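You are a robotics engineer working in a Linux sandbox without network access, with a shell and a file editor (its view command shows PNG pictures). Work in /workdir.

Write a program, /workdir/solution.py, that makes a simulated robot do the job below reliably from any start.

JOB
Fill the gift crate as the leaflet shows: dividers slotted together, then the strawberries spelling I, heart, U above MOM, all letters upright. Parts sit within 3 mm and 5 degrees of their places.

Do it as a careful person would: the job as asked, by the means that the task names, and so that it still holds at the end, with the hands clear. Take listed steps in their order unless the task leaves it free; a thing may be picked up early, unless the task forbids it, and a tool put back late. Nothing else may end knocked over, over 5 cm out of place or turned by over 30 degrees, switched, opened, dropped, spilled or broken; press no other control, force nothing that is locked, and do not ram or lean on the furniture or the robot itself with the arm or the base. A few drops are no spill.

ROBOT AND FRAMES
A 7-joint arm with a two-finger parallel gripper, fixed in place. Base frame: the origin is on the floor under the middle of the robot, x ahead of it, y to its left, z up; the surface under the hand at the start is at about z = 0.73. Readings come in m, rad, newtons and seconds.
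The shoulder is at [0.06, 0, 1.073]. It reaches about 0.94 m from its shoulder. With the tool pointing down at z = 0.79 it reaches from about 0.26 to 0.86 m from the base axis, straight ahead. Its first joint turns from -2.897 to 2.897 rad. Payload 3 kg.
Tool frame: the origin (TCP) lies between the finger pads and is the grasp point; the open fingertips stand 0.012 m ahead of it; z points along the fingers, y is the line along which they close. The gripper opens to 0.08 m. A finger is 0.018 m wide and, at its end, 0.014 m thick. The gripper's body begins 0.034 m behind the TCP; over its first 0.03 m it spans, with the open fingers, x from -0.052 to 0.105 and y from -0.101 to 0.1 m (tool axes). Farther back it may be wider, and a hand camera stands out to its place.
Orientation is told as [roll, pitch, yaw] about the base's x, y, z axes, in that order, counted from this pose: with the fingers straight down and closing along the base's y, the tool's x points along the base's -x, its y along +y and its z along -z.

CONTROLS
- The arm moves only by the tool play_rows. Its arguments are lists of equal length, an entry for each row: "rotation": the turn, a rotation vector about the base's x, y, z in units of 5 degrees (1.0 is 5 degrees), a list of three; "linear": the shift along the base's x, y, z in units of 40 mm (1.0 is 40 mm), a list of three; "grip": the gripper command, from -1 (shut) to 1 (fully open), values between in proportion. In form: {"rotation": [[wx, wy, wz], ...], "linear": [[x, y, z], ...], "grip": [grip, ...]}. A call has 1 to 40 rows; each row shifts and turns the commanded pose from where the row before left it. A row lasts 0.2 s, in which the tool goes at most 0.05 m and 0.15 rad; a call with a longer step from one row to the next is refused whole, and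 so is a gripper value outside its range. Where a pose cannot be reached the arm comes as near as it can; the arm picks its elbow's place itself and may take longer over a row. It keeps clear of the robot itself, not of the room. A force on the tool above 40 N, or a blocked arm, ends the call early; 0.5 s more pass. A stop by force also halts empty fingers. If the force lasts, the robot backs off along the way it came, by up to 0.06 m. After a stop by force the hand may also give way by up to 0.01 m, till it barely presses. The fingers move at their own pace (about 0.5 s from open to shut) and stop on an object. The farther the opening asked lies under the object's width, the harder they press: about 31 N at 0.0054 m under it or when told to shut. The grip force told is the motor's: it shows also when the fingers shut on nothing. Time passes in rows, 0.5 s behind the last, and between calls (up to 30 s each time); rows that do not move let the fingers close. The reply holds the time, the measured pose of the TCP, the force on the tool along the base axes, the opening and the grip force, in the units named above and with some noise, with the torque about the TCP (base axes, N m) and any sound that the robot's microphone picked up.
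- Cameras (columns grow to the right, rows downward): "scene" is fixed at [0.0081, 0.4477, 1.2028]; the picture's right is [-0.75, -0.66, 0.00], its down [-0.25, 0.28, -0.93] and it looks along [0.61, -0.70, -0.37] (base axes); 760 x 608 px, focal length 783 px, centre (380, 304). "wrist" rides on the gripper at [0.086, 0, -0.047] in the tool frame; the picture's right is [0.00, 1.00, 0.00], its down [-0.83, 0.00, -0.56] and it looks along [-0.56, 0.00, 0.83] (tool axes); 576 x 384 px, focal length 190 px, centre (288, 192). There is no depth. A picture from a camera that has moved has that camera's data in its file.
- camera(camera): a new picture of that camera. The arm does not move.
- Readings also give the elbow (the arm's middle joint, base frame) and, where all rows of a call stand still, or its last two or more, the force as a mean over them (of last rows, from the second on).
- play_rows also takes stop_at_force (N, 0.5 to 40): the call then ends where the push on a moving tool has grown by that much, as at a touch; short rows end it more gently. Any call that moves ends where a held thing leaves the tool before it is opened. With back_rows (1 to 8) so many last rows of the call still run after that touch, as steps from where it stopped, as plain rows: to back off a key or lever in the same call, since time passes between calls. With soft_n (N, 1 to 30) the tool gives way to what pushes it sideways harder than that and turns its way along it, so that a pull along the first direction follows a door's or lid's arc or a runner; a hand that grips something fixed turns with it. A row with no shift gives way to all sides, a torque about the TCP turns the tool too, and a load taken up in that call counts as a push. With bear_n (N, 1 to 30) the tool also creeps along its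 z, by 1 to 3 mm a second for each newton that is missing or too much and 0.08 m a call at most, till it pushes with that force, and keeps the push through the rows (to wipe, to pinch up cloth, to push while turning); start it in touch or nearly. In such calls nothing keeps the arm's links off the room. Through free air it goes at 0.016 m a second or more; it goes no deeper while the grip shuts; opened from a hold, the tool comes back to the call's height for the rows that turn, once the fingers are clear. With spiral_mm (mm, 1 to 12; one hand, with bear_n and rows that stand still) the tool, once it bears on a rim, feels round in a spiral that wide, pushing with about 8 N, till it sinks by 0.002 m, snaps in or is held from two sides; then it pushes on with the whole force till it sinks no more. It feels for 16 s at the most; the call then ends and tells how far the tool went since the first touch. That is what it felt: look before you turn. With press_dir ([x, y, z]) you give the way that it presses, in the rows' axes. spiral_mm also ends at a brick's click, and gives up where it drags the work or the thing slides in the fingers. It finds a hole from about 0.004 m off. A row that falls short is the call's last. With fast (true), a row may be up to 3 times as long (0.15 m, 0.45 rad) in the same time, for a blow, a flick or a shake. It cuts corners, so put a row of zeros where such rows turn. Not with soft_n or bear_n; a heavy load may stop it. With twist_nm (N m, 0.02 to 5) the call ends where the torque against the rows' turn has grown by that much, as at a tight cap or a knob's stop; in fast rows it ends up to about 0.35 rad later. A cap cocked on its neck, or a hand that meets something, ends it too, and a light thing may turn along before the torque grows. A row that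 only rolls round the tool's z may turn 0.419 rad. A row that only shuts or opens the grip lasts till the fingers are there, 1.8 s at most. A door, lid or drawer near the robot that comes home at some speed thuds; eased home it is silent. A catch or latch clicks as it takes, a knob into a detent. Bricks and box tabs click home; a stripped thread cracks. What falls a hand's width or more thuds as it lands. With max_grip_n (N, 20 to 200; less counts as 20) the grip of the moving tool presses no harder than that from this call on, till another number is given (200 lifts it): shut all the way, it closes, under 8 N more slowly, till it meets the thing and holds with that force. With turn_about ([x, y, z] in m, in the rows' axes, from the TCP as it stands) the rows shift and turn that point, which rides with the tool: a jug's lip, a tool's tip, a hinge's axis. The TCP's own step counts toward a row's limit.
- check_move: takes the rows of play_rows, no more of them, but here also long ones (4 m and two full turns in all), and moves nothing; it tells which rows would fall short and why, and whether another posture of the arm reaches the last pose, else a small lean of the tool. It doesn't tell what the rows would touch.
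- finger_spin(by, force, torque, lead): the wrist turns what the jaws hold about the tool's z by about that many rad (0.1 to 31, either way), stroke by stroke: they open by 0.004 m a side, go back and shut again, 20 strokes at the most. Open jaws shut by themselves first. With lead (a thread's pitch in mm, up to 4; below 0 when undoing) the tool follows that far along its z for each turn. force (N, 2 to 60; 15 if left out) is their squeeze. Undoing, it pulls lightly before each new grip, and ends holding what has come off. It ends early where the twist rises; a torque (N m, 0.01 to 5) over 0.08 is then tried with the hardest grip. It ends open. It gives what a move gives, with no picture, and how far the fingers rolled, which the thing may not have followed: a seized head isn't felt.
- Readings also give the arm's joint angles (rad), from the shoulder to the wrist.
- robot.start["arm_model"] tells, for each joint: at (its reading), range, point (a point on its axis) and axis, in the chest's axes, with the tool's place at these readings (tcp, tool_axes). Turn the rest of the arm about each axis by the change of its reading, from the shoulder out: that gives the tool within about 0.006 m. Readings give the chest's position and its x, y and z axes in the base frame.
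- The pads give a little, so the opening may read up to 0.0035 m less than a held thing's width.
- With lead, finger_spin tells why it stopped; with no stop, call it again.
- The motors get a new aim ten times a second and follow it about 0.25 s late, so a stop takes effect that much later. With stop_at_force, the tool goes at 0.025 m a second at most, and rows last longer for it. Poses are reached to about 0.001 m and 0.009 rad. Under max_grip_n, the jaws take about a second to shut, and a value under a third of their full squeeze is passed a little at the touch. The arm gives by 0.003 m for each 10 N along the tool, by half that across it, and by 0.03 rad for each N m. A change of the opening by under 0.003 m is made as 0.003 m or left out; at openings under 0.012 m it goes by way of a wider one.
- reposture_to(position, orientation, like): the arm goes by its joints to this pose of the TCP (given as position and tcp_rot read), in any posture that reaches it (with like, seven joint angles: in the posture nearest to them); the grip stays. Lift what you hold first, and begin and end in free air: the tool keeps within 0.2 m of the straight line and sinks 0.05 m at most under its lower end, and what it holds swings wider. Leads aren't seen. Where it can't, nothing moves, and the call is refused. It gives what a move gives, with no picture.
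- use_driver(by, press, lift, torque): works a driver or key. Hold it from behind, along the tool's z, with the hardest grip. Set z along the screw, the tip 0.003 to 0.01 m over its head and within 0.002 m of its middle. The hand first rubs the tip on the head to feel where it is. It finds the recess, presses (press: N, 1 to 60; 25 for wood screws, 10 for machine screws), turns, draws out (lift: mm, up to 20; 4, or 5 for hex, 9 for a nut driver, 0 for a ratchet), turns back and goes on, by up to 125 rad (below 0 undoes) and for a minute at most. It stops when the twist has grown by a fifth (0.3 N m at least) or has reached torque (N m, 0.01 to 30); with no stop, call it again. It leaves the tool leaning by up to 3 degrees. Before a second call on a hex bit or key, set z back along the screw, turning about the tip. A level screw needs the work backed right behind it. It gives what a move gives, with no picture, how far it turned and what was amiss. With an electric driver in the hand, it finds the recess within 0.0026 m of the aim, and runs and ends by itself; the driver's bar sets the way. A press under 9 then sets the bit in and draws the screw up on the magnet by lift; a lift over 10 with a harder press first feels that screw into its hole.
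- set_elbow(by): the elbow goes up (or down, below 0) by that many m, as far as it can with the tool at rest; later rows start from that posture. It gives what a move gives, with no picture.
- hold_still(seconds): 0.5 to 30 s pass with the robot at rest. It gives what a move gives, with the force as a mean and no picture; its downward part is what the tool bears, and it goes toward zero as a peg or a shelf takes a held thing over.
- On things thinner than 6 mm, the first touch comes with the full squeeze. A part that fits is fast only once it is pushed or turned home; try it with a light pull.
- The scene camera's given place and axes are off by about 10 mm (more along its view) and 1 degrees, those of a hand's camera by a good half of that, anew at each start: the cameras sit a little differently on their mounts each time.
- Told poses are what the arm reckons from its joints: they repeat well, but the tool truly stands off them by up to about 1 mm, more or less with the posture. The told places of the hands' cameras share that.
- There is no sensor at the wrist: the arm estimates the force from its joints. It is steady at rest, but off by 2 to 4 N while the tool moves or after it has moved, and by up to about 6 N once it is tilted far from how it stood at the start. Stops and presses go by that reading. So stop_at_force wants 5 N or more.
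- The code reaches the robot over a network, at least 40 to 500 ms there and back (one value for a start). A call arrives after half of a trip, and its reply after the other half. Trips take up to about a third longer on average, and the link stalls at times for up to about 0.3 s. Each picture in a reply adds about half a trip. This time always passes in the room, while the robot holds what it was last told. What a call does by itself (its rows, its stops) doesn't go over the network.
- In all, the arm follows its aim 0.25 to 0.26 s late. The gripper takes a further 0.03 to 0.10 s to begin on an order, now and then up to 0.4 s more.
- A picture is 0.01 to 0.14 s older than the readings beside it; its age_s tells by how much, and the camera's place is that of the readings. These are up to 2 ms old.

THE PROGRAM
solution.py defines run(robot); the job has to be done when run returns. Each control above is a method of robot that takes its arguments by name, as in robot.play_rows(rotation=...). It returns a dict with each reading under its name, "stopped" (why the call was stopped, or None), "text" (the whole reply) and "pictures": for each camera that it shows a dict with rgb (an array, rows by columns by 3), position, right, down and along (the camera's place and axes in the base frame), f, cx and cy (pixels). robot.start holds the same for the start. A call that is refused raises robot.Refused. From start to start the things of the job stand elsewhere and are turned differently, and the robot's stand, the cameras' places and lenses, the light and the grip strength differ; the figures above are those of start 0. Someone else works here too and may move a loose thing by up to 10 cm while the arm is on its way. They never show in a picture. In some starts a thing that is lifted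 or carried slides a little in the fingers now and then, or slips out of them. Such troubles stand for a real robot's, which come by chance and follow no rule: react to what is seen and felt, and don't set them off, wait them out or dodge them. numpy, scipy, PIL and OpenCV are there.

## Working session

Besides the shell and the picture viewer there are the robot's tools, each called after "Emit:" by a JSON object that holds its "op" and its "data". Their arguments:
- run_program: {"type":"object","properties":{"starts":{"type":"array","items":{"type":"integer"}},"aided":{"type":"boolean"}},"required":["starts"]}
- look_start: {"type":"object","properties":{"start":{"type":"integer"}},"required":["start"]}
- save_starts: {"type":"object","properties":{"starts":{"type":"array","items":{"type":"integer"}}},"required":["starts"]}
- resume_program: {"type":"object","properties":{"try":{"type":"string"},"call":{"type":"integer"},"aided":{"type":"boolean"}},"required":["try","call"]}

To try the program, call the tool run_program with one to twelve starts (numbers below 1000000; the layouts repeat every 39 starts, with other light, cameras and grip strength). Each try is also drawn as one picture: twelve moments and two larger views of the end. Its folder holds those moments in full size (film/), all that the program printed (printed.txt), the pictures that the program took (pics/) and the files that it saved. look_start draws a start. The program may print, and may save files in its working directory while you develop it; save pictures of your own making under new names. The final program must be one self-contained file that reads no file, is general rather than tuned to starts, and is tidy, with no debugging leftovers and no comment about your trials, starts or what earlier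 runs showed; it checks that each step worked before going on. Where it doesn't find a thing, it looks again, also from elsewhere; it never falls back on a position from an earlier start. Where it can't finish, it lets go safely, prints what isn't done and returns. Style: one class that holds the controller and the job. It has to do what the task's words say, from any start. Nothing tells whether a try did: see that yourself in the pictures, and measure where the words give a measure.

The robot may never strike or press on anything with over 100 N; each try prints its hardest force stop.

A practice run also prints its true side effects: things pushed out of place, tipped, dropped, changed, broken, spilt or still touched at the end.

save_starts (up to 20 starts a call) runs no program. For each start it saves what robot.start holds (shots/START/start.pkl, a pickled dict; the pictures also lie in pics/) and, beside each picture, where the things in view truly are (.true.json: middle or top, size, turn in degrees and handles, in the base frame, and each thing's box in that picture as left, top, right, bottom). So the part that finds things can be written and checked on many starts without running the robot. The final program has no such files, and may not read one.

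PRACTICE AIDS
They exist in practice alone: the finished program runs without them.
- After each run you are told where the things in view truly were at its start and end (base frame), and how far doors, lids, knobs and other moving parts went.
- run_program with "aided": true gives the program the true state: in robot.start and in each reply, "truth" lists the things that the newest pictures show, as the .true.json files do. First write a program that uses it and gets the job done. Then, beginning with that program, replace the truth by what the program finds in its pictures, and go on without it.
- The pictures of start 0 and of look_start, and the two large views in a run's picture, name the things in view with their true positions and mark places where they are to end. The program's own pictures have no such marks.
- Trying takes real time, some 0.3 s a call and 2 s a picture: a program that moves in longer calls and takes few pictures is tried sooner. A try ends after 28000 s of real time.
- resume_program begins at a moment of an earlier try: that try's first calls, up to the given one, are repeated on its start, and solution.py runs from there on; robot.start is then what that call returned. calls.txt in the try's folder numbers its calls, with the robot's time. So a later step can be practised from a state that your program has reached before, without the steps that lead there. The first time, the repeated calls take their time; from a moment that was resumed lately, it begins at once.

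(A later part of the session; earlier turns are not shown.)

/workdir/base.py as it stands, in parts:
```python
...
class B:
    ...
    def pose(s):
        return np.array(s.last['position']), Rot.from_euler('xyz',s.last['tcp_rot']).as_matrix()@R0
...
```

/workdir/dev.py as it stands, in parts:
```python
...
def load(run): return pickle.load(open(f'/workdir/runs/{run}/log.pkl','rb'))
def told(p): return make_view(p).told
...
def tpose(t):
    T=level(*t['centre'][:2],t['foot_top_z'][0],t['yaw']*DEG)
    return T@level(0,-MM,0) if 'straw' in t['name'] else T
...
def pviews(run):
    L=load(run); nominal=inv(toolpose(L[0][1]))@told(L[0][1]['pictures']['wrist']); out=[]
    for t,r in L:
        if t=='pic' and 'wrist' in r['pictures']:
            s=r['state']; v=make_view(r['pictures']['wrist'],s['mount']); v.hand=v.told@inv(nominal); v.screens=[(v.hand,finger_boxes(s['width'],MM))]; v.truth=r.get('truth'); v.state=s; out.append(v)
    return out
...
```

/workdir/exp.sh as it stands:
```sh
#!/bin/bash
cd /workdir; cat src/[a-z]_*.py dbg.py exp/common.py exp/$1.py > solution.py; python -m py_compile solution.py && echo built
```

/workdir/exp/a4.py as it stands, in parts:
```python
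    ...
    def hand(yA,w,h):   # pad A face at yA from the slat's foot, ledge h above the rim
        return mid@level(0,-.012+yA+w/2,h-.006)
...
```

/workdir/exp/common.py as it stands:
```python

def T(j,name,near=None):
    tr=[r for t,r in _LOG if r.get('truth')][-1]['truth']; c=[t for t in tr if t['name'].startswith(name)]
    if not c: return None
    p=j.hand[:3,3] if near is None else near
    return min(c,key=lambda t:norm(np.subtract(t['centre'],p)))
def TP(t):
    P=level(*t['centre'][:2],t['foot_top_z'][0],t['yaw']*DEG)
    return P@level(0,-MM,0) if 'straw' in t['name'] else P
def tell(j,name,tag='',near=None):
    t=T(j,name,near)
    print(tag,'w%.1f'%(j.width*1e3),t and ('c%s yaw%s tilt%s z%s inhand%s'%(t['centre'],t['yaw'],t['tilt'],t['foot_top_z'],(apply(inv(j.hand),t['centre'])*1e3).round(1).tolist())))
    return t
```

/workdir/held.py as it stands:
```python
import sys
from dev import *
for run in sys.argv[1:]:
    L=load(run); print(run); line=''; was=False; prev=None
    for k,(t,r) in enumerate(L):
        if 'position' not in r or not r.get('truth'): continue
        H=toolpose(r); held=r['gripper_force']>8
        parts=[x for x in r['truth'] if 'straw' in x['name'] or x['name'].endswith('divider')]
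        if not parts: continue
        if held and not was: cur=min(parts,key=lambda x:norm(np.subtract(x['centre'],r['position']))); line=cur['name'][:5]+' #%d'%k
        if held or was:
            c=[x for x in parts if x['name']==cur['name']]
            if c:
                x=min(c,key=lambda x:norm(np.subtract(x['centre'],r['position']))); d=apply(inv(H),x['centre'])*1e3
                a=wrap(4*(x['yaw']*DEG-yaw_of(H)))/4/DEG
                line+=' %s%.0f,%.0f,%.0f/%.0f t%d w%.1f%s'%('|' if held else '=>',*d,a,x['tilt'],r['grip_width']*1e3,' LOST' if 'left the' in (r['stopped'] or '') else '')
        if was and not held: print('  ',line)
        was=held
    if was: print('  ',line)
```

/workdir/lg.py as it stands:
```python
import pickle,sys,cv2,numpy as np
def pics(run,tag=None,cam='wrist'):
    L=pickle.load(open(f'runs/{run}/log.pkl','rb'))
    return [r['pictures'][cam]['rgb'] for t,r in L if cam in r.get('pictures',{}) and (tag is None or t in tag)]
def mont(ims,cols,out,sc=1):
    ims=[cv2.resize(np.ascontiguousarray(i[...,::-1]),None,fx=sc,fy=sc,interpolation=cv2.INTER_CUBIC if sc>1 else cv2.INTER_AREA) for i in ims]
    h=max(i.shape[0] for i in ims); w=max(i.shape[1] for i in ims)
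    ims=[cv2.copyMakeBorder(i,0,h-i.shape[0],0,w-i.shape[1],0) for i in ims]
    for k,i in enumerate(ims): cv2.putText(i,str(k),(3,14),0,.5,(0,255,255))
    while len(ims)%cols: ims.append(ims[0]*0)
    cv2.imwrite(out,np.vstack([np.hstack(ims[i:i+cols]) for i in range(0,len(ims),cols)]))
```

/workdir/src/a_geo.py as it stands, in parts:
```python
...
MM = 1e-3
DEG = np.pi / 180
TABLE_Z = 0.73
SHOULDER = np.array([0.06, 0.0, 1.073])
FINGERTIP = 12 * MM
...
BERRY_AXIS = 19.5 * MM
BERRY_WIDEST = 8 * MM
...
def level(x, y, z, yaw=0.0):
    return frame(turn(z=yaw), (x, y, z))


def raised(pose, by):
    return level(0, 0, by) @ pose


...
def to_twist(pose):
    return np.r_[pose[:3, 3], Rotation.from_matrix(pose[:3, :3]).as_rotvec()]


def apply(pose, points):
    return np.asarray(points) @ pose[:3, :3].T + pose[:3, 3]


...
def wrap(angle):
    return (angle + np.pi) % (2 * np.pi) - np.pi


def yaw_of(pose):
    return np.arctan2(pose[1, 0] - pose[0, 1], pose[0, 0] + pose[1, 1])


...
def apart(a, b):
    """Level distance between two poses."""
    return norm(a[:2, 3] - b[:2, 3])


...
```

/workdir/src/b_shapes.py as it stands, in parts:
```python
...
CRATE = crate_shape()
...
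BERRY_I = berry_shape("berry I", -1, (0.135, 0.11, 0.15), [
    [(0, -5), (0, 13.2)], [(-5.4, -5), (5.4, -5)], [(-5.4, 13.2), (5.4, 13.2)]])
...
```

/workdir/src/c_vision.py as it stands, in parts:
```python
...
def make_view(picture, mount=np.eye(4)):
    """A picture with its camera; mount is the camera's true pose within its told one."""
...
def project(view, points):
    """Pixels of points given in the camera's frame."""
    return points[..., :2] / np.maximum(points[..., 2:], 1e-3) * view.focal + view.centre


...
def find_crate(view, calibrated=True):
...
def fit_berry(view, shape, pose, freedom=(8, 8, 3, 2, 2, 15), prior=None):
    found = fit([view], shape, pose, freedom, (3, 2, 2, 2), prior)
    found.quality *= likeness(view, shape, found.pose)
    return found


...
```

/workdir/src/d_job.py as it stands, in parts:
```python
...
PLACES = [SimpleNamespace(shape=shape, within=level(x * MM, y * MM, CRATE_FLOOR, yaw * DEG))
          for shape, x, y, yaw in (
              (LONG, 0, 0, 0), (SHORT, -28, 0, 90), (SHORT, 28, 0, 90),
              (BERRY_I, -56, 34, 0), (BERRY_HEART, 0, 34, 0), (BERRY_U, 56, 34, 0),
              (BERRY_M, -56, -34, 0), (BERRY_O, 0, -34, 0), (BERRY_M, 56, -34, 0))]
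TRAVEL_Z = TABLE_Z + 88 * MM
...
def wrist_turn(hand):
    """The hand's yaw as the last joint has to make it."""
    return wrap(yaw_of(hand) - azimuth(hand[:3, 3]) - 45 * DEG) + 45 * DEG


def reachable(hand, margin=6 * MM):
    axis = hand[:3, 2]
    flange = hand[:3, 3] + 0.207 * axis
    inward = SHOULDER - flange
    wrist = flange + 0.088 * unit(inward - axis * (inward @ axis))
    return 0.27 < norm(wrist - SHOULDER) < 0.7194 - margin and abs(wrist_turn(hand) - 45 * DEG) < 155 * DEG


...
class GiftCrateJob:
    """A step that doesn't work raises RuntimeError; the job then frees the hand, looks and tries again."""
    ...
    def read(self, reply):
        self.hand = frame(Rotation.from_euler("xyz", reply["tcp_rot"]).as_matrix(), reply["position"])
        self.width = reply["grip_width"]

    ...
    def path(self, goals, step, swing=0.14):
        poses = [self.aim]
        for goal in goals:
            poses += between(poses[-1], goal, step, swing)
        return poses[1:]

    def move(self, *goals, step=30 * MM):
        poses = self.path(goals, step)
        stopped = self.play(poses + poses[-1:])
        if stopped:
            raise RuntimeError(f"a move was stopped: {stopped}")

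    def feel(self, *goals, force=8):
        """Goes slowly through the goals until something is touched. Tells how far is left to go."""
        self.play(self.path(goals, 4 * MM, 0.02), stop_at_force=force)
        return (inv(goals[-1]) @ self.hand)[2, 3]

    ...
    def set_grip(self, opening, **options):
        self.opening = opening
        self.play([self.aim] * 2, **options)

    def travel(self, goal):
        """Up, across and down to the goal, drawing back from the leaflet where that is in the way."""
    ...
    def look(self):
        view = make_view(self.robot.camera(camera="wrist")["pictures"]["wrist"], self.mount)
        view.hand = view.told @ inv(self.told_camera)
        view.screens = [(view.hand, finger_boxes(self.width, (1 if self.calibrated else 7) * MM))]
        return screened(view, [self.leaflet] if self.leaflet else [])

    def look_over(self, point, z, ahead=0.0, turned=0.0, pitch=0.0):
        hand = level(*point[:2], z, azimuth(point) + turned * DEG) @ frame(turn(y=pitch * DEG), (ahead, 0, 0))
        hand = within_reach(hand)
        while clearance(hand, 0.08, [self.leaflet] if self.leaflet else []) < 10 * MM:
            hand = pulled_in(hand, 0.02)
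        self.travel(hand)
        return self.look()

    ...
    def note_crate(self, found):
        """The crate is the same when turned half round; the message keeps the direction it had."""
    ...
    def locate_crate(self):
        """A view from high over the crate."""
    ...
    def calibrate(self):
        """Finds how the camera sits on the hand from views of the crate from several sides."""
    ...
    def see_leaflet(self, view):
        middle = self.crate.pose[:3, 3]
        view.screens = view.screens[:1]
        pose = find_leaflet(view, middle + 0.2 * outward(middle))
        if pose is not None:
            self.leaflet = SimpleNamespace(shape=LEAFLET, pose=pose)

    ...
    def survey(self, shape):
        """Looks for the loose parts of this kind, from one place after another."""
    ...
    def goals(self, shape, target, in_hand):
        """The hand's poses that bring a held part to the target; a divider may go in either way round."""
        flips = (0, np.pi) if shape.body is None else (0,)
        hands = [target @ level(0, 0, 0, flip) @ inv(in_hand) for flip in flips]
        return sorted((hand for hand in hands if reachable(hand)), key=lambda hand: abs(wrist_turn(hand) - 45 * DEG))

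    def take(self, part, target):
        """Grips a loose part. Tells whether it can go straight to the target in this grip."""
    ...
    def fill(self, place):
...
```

```bash
cd /workdir; cat > exp/b1.py <<'E'
def put_dividers(j):
    j.note_crate(find_crate(make_view(j.robot.start["pictures"]["wrist"]), False))
    j.see_leaflet(j.locate_crate()); j.calibrate(); j.see_leaflet(j.locate_crate())
    for p in PLACES[:3]: j.fill(p)
def grab(j,name,depth=5):
    j.opening=.05; j.look_over(j.crate.pose[:3,3]+[0,-.15,0],TABLE_Z+.22,-.04)
    t=T(j,name,np.array([.3,-.5,.73])); P=TP(t)
    hs=[P@level(0,BERRY_WIDEST,BERRY_AXIS+FINGERTIP-depth*MM,y*DEG) for y in (90,-90)]
    h=min([h for h in hs if reachable(h)] or hs,key=lambda h:abs(wrist_turn(h)-45*DEG))
    j.travel(raised(h,.045)); j.feel(h); j.set_grip(0,max_grip_n=20); j.move(raised(j.aim,.012),step=.006); return inv(h)@P
def _run(j):
    put_dividers(j); rng=np.random.default_rng(int(j.crate.pose[0,3]*1e4)); C=j.crate.pose
    spots=[(-28,34),(28+8,34),(-56,0),(87,-34),(0,-71),(140,-90)]
    for name,(x,y) in zip(('white','red','pink','brown','beige','brown'),spots):
        ih=grab(j,name); x+=rng.uniform(-9,9); y+=rng.uniform(-9,9)
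        g=C@level(x*MM,y*MM,.045,rng.uniform(-1,1))@inv(ih)
        if not reachable(g): g=g@level(0,0,0,np.pi)
        j.travel(raised(g,.01)); j.move(g); j.set_grip(.08); j.move(raised(g,.03)); j.look(); t=T(j,name)
        print(name,'%.0f %.0f'%(x,y),(apply(inv(C),t['centre'])*1e3).round(),t['tilt'],t['foot_top_z'],t['size'])
    for z,ahead,turned in ((.2,-.04,0),(.12,0,0),(.12,0,90),(.12,0,160),(.12,0,-90)):
        j.look_over(C[:3,3],TABLE_Z+z,ahead,turned)
GiftCrateJob.run=_run
E
./exp.sh b1
```

```text
built
```

Emit:
{"op": "run_program", "data": {"starts": [0,0], "aided": true}}

```text
start 0: the program ran to its end; ended at 279 s after 135 calls; force stops 0; side effects: none; picture: runs/015_start0/film.png
truly, at the start (base frame, m): gift crate middle [0.587, -0.119, 0.745], turned 2.0 degrees; long divider middle [0.663, 0.081, 0.75], turned -85.0 degrees; short divider middle [0.583, 0.075, 0.75], turned -85.0 degrees; short divider middle [0.623, 0.078, 0.75], turned -85.0 degrees; white letter strawberry middle [0.514, -0.274, 0.749], turned 83.0 degrees; red heart strawberry middle [0.597, -0.255, 0.749], turned -101.0 degrees; pink letter strawberry middle [0.678, -0.325, 0.752], turned -82.0 degrees; brown letter strawberry middle [0.678, -0.395, 0.753], turned -102.0 degrees; beige letter strawberry middle [0.699, -0.477, 0.753], turned 94.0 degrees; brown letter strawberry middle [0.57, -0.396, 0.753], turned 121.0 degrees; baking tray middle [0.636, -0.395, 0.735], turned -90.0 degrees; divider rack middle [0.623, 0.078, 0.738], turned -85.0 degrees; crate leaflet middle [0.871, -0.078, 0.863], turned -84.0 degrees
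truly, at the end (base frame, m): gift crate middle [0.586, -0.118, 0.745], turned 2.0 degrees; long divider middle [0.585, -0.118, 0.748], turned -178.0 degrees; short divider middle [0.613, -0.117, 0.748], turned -88.0 degrees; short divider middle [0.557, -0.119, 0.748], turned -88.0 degrees; white letter strawberry middle [0.651, -0.15, 0.752], turned 28.0 degrees; red heart strawberry middle [0.536, -0.162, 0.759], turned -130.0 degrees; pink letter strawberry middle [0.642, -0.071, 0.753], turned 132.0 degrees; brown letter strawberry middle [0.401, -0.023, 0.746], turned 165.0 degrees; beige letter strawberry middle [0.58, -0.081, 0.758], turned 160.0 degrees; brown letter strawberry middle [0.456, -0.06, 0.745], turned 6.0 degrees; divider rack middle [0.624, 0.078, 0.738], turned -85.0 degrees; crate leaflet middle [0.871, -0.078, 0.863], turned -84.0 degrees; baking tray middle [0.636, -0.395, 0.735], turned -90.0 degrees
white -31 38 [-63.  35.  22.] 121 [0.715, 0.789] [0.042, 0.054, 0.038]
red 34 35 [52. 42. 29.] 70 [0.725, 0.793] [0.042, 0.054, 0.038]
pink -48 -0 [-57. -45.  23.] 121 [0.716, 0.789] [0.042, 0.054, 0.037]
brown 94 -43 [128. -63.  15.] 120 [0.715, 0.775] [0.042, 0.054, 0.038]
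beige -6 -65 [  5. -37.  28.] 94 [0.723, 0.793] [0.042, 0.054, 0.038]
brown 138 -92 [128. -63.  15.] 120 [0.715, 0.775] [0.042, 0.054, 0.038]
ERR 1,-0,0/0 -0,-1,0/0 -0,-1,0/0t2 -8,-1,-21/-154t121 52,7,-11/48t70 -114,-80,-20/-50t121 184,-30,-21/-176t120 5,-4,-13/-22t94 72,-30,-21/-176t120
calls 135 pics 36 cpu 16
```

```bash
cd /workdir; python - <<'E'
from dev import *
V=pviews('015_start0'); ims=[]
for v in V[-5:]:
    im=np.clip(255*(v.image/255)**.7,0,255).astype(np.uint8); ims.append(im)
a=cv2.resize(ims[1][20:330,100:500],None,fx=2.4,fy=2.4,interpolation=cv2.INTER_CUBIC); b=cv2.resize(ims[2][20:330,100:500],None,fx=2.4,fy=2.4,interpolation=cv2.INTER_CUBIC)
mont([a,b],2,'v/a.png')
E
python held.py 015_start0 | cut -c1-260
```

```text
015_start0
   long  #25 |3,-0,-13/0 t0 w3.2 |3,0,-13/-0 t0 w3.2 |3,-1,-12/0 t0 w3.2 |4,-1,-13/-0 t6 w3.2 |3,-0,-12/0 t0 w3.2 =>3,-0,-11/0 t0 w15.2
   short #38 |-17,1,-13/0 t1 w3.2 |-16,0,-13/0 t0 w3.2 |-16,0,-13/-1 t0 w3.2 |-17,0,-13/0 t7 w3.2 |-17,-0,-13/0 t0 w3.2 =>-17,-0,-13/0 t0 w15.2
   short #51 |-17,0,-13/0 t1 w3.2 |-17,1,-13/-0 t0 w3.2 |-17,0,-13/0 t0 w3.2 |-17,1,-13/0 t7 w3.2 |-18,-0,-13/0 t0 w3.2 =>-18,-0,-13/0 t0 w15.2
   white #64 |6,-0,-8/1 t0 w32.4 |6,-1,-8/1 t0 w32.4 |6,-0,-8/1 t0 w32.4 |6,-0,-8/0 t0 w32.4 =>8,-33,-49/21 t121 w79.6
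   red h #75 |-7,-1,-7/0 t0 w32.6 |-7,-0,-7/0 t0 w32.6 |-6,-0,-8/1 t0 w32.6 |-6,-0,-7/1 t0 w32.6 =>-12,-18,-42/16 t70 w79.5
   pink  #86 |-7,-0,-9/0 t0 w32.4 |-8,0,-9/0 t0 w32.4 |-7,-0,-9/-1 t1 w32.4 |-6,0,-9/-1 t1 w32.4 =>-26,41,-49/-16 t121 w80.0
   brown #97 |7,-0,-7/0 t0 w32.7 |7,-0,-7/0 t0 w32.7 |7,0,-7/0 t0 w32.7 |6,-0,-7/0 t0 w32.7 =>-7,37,-57/-35 t120 w79.6
   beige #108 |7,-0,-9/-0 t1 w32.4 |7,-0,-8/-0 t1 w32.4 |6,0,-9/0 t1 w32.4 |7,-0,-8/0 t1 w32.4 =>-14,20,-43/-42 t94 w79.8
   brown #119 |-7,-0,-8/0 t0 w32.6 |-7,-0,-7/0 t0 w32.6 |-8,0,-8/1 t0 w32.4 |-7,1,-8/1 t0 w32.4 =>-8,-26,-57/44 t120 w80.0
```

View /workdir/v/a.png

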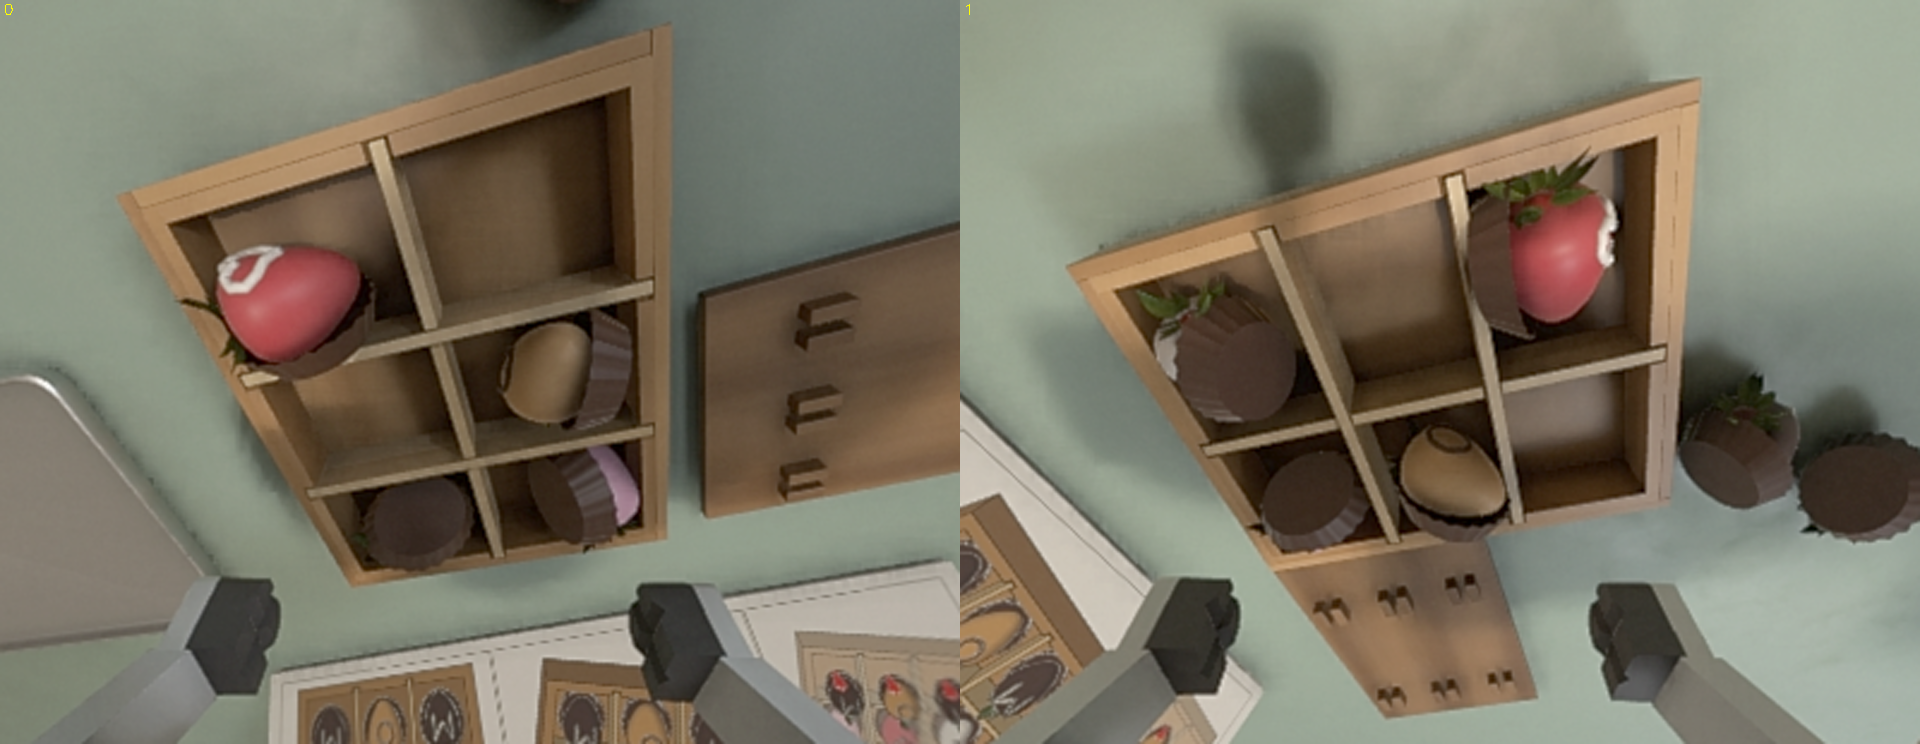

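```bash
cd /workdir; cat > exp/b2.py <<'E'
def _run(j):
    c=TP(T(j,'gift crate')); j.crate=SimpleNamespace(shape=CRATE,pose=c)
    j.opening=.05; j.look_over(c[:3,3]+[0,-.15,0],TABLE_Z+.22,-.04)
    P=TP(T(j,'white')); h=P@level(0,BERRY_WIDEST,BERRY_AXIS+FINGERTIP-5*MM,-90*DEG)
    j.travel(raised(h,.045)); j.move(h); j.set_grip(0,max_grip_n=20); ih=inv(h)@P
    g=level(.45,-.3,TABLE_Z,0)@inv(ih); j.travel(raised(g,.001)); j.set_grip(.08); j.move(raised(g,.05)); j.look()
    for yaw,off in ((0,0),(90,0),(45,0),(135,0)):
        for z in ((2,8,13,20,26,31) if yaw==0 else (2,8,13) if yaw==90 else (2,13)):
            P=TP(T(j,'white')); h=P@level(0,0,z*MM+FINGERTIP,yaw*DEG)
            if apart(h,j.hand)>.01 or abs(wrap(yaw_of(h)-yaw_of(j.hand)))>.3: j.move(raised(j.aim,.04),raised(h,.04))
            j.move(h); j.set_grip(0,max_grip_n=20); t=T(j,'white'); Q=inv(j.hand)@TP(t)
            print(yaw,z,'w%.1f'%(j.width*1e3),(Q[:3,3]*1e3).round(1),'%.0f'%(yaw_of(Q)/DEG),t['tilt'])
            j.set_grip(.08)
    j.move(raised(j.aim,.04))
    P=TP(T(j,'white'))
    for yaw in (-90,0,90,170):
        j.travel(level(*P[:2,3],TABLE_Z+.035,yaw*DEG)@level(.03,0,0)); j.look()
GiftCrateJob.run=_run
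E
./exp.sh b2; python - <<'E'
from dev import *
L=load('015_start0'); print([t for t in [r for t,r in L if r.get('truth')][-1]['truth'] if 'white' in t['name']])
E
```

```text
built
[{'name': 'white letter strawberry', 'centre': [0.651, -0.15, 0.752], 'size': [0.042, 0.054, 0.038], 'yaw': 28.0, 'tilt': 121, 'foot_top_z': [0.715, 0.789]}]
```

Emit:
{"op": "run_program", "data": {"starts": [0], "aided": true}}

```text
start 0: the program ran to its end; ended at 122 s after 61 calls; force stops 1, the hardest at 40 N; side effects: none; picture: runs/016_start0/film.png
truly, at the start (base frame, m): gift crate middle [0.587, -0.119, 0.745], turned 2.0 degrees; long divider middle [0.663, 0.081, 0.75], turned -85.0 degrees; short divider middle [0.583, 0.075, 0.75], turned -85.0 degrees; short divider middle [0.623, 0.078, 0.75], turned -85.0 degrees; white letter strawberry middle [0.514, -0.274, 0.749], turned 83.0 degrees; red heart strawberry middle [0.597, -0.255, 0.749], turned -101.0 degrees; pink letter strawberry middle [0.678, -0.325, 0.752], turned -82.0 degrees; brown letter strawberry middle [0.678, -0.395, 0.753], turned -102.0 degrees; beige letter strawberry middle [0.699, -0.477, 0.753], turned 94.0 degrees; brown letter strawberry middle [0.57, -0.396, 0.753], turned 121.0 degrees; baking tray middle [0.636, -0.395, 0.735], turned -90.0 degrees; divider rack middle [0.623, 0.078, 0.738], turned -85.0 degrees; crate leaflet middle [0.871, -0.078, 0.863], turned -84.0 degrees
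truly, at the end (base frame, m): gift crate middle [0.587, -0.119, 0.745], turned 2.0 degrees; long divider middle [0.663, 0.081, 0.75], turned -85.0 degrees; short divider middle [0.583, 0.075, 0.75], turned -85.0 degrees; short divider middle [0.623, 0.078, 0.75], turned -85.0 degrees; white letter strawberry middle [0.451, -0.329, 0.749], turned -21.0 degrees; red heart strawberry middle [0.597, -0.255, 0.749], turned -101.0 degrees; pink letter strawberry middle [0.678, -0.325, 0.752], turned -82.0 degrees; brown letter strawberry middle [0.678, -0.395, 0.753], turned -102.0 degrees; beige letter strawberry middle [0.699, -0.477, 0.753], turned 94.0 degrees; brown letter strawberry middle [0.57, -0.396, 0.753], turned 121.0 degrees; baking tray middle [0.636, -0.395, 0.735], turned -90.0 degrees
0 2 w52.4 [ -0.3  -1.7 -13.7] 0 0
0 8 w52.2 [  1.3  -1.1 -20.6] 1 0
0 13 w47.5 [  7.2  -2.5 -25.3] 16 2
0 20 w49.9 [ -0.1  -2.5 -31.5] -0 0
0 26 w41.3 [ -0.4  -5.4 -42.8] -1 5
0 31 w37.4 [ -0.5  -6.6 -45.5] -3 4
90 2 w40.1 [ -0.3   0.3 -12.6] -90 0
90 8 w40.0 [ -0.3   0.5 -21.1] -90 0
90 13 w32.8 [ -0.9   1.4 -25.5] -97 0
45 2 w45.5 [ -0.2  -0.7 -13.4] -45 1
45 13 w32.8 [ -8.6  -2.5 -25.9] -70 0
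135 2 w44.5 [  0.7   0.6 -13.9] -135 0
135 13 w34.3 [ -1.4   3.  -25.6] -120 0
ERR 83,197,2/-87 194,-31,2/3 194,25,2/3 -87,-240,-6/-23 5,-171,-6/-103 28,-244,-2/-84 29,-243,-2/119 99,-329,-2/92 25,-246,-2/-104
calls 61 pics 6 cpu 1
```

```bash
cd /workdir; grep -n -B3 "force" runs/016_start0/trace.txt | cut -c1-200| head; python - <<'E'
from dev import *
V=pviews('016_start0'); M=pviews('010_start0')[-1].state['mount']; ims=[]
a=np.linspace(0,2*np.pi,41)
for v in V[-4:]:
    v.pose=v.told@M; t=[t for t in v.truth if 'white' in t['name']][0]; P=tpose(t)
    P=fit_berry(v,BERRY_I,P,(3,3,.3,.1,.1,5)).pose
    sc=5; im=cv2.resize(np.clip(255*(v.image/255)**.55,0,255).astype(np.uint8),None,fx=sc,fy=sc,interpolation=cv2.INTER_CUBIC)
    for (rx,ry,z) in ((20.5,25,11),(15,19,0)):
        for p in project(v,apply(inv(v.pose)@P,np.c_[rx*np.cos(a),ry*np.sin(a),0*a+z]*MM)): cv2.circle(im,tuple(((p+.5)*sc).astype(int)),1,(255,255,0),-1)
    c=((project(v,apply(inv(v.pose)@P,[0,0,.018]))+.5)*sc).astype(int); ims.append(im[c[1]-240:c[1]+240,c[0]-230:c[0]+230])
mont(ims,4,'v/a.png')
E
```

```text
34-#29 t56 play_rows rows 12 -> [467.0, -320.5, 780.0] y84.8 w80.0 gf0 F[-0.0, 0.0, 0.0]  
35-#30 t58 play_rows rows 3 -> [467.7, -320.4, 742.5] y85.3 w79.9 gf0 F[-0.0, -0.0, 1.0]  
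36-#31 t60 play_rows rows 2 -> [467.3, -320.7, 742.6] y85.1 w40.1 gf18 F[-0.0, 1.0, 2.0]  
37:#32 t61 play_rows rows 2 -> [466.9, -321.2, 742.1] y85.1 w80.0 gf0 F[0.0, 1.0, -0.0] stopped in row 1: the force on the tool passed its limit at  
```

View /workdir/v/a.png

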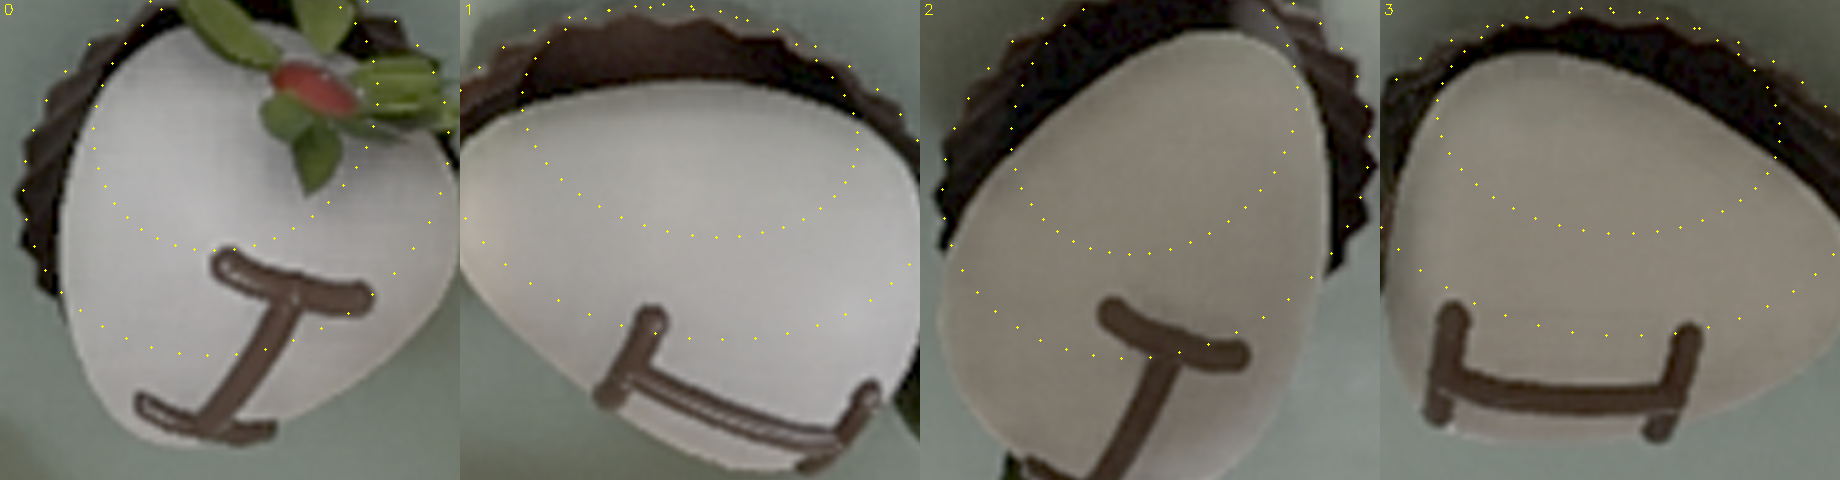

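```bash
cd /workdir; cat >> exp/common.py <<'E'
def prelude(j):
    j.note_crate(find_crate(make_view(j.robot.start["pictures"]["wrist"]), False))
    j.see_leaflet(j.locate_crate()); j.calibrate(); j.see_leaflet(j.locate_crate())
E
cat > exp/d1.py <<'E'
def drop(j,place,rng):
    if not any(p.shape is place.shape for p in j.loose): j.survey(place.shape)
    target=j.crate.pose@place.within
    part=min((p for p in j.loose if p.shape is place.shape),key=lambda p:norm(p.pose[:2,3]-SHOULDER[:2]))
    j.take(part,target)
    g=j.goals(place.shape,target,j.held.pose); g=g[0] if g else level(*target[:2,3],TRAVEL_Z,yaw_of(j.hand))
    z=TABLE_Z+(.068 if place.shape.body is None else .078)
    poses=j.path([raised(j.aim,z-j.aim[2,3]),raised(g,z-g[2,3])],.025); k=int(rng.uniform(.15,1)*len(poses))
    ch=[j.aim]+poses[:k+2]; st=list(zip(ch,ch[1:]))
    r=j.robot.play_rows(rotation=[(to_twist(b @ inv(a))[3:] / (5 * DEG)).tolist() for a, b in st],linear=[((b - a)[:3, 3] / 0.04).tolist() for a, b in st],grip=[-1 if i<k else 1 for i in range(len(st))])
    j.read(r); j.aim=j.hand; j.held=None; j.opening=.08; at=j.hand[:3,3].copy()
    j.look_over(at,TABLE_Z+.2,-.04)
    t=T(j,{'long divider':'long','short divider':'short','berry I':'white','berry heart':'red','berry U':'pink','berry M':'brown','berry O':'beige'}[place.shape.name],at)
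    print(place.shape.name,'pic',j.robot.p-1,(apply(inv(j.crate.pose),t['centre'])*1e3).round(),t['tilt'],t['foot_top_z'],'from drop %.0f'%(1e3*norm(t['centre'][:2]-at[:2])))
    for turned in (0,90,-80): j.look_over(np.array(t['centre'])+rng.normal(0,.005,3),TABLE_Z+.11,0.0,turned)
def _run(j):
    prelude(j); rng=np.random.default_rng(int(j.crate.pose[0,3]*1e5)); mode=MODE
    n={'div':rng.integers(2),'berry':3}[mode]
    for k,p in enumerate(PLACES[:3] if mode=='div' else PLACES):
        try:
            if k<n: j.fill(p)
            else: drop(j,p,rng)
        except RuntimeError as e:
            print(e); j.aim=j.hand; j.held=None; j.set_grip(.06); j.move(raised(j.aim,.05))
MODE='div'
GiftCrateJob.run=_run
E
./exp.sh d1
```

```text
built
```

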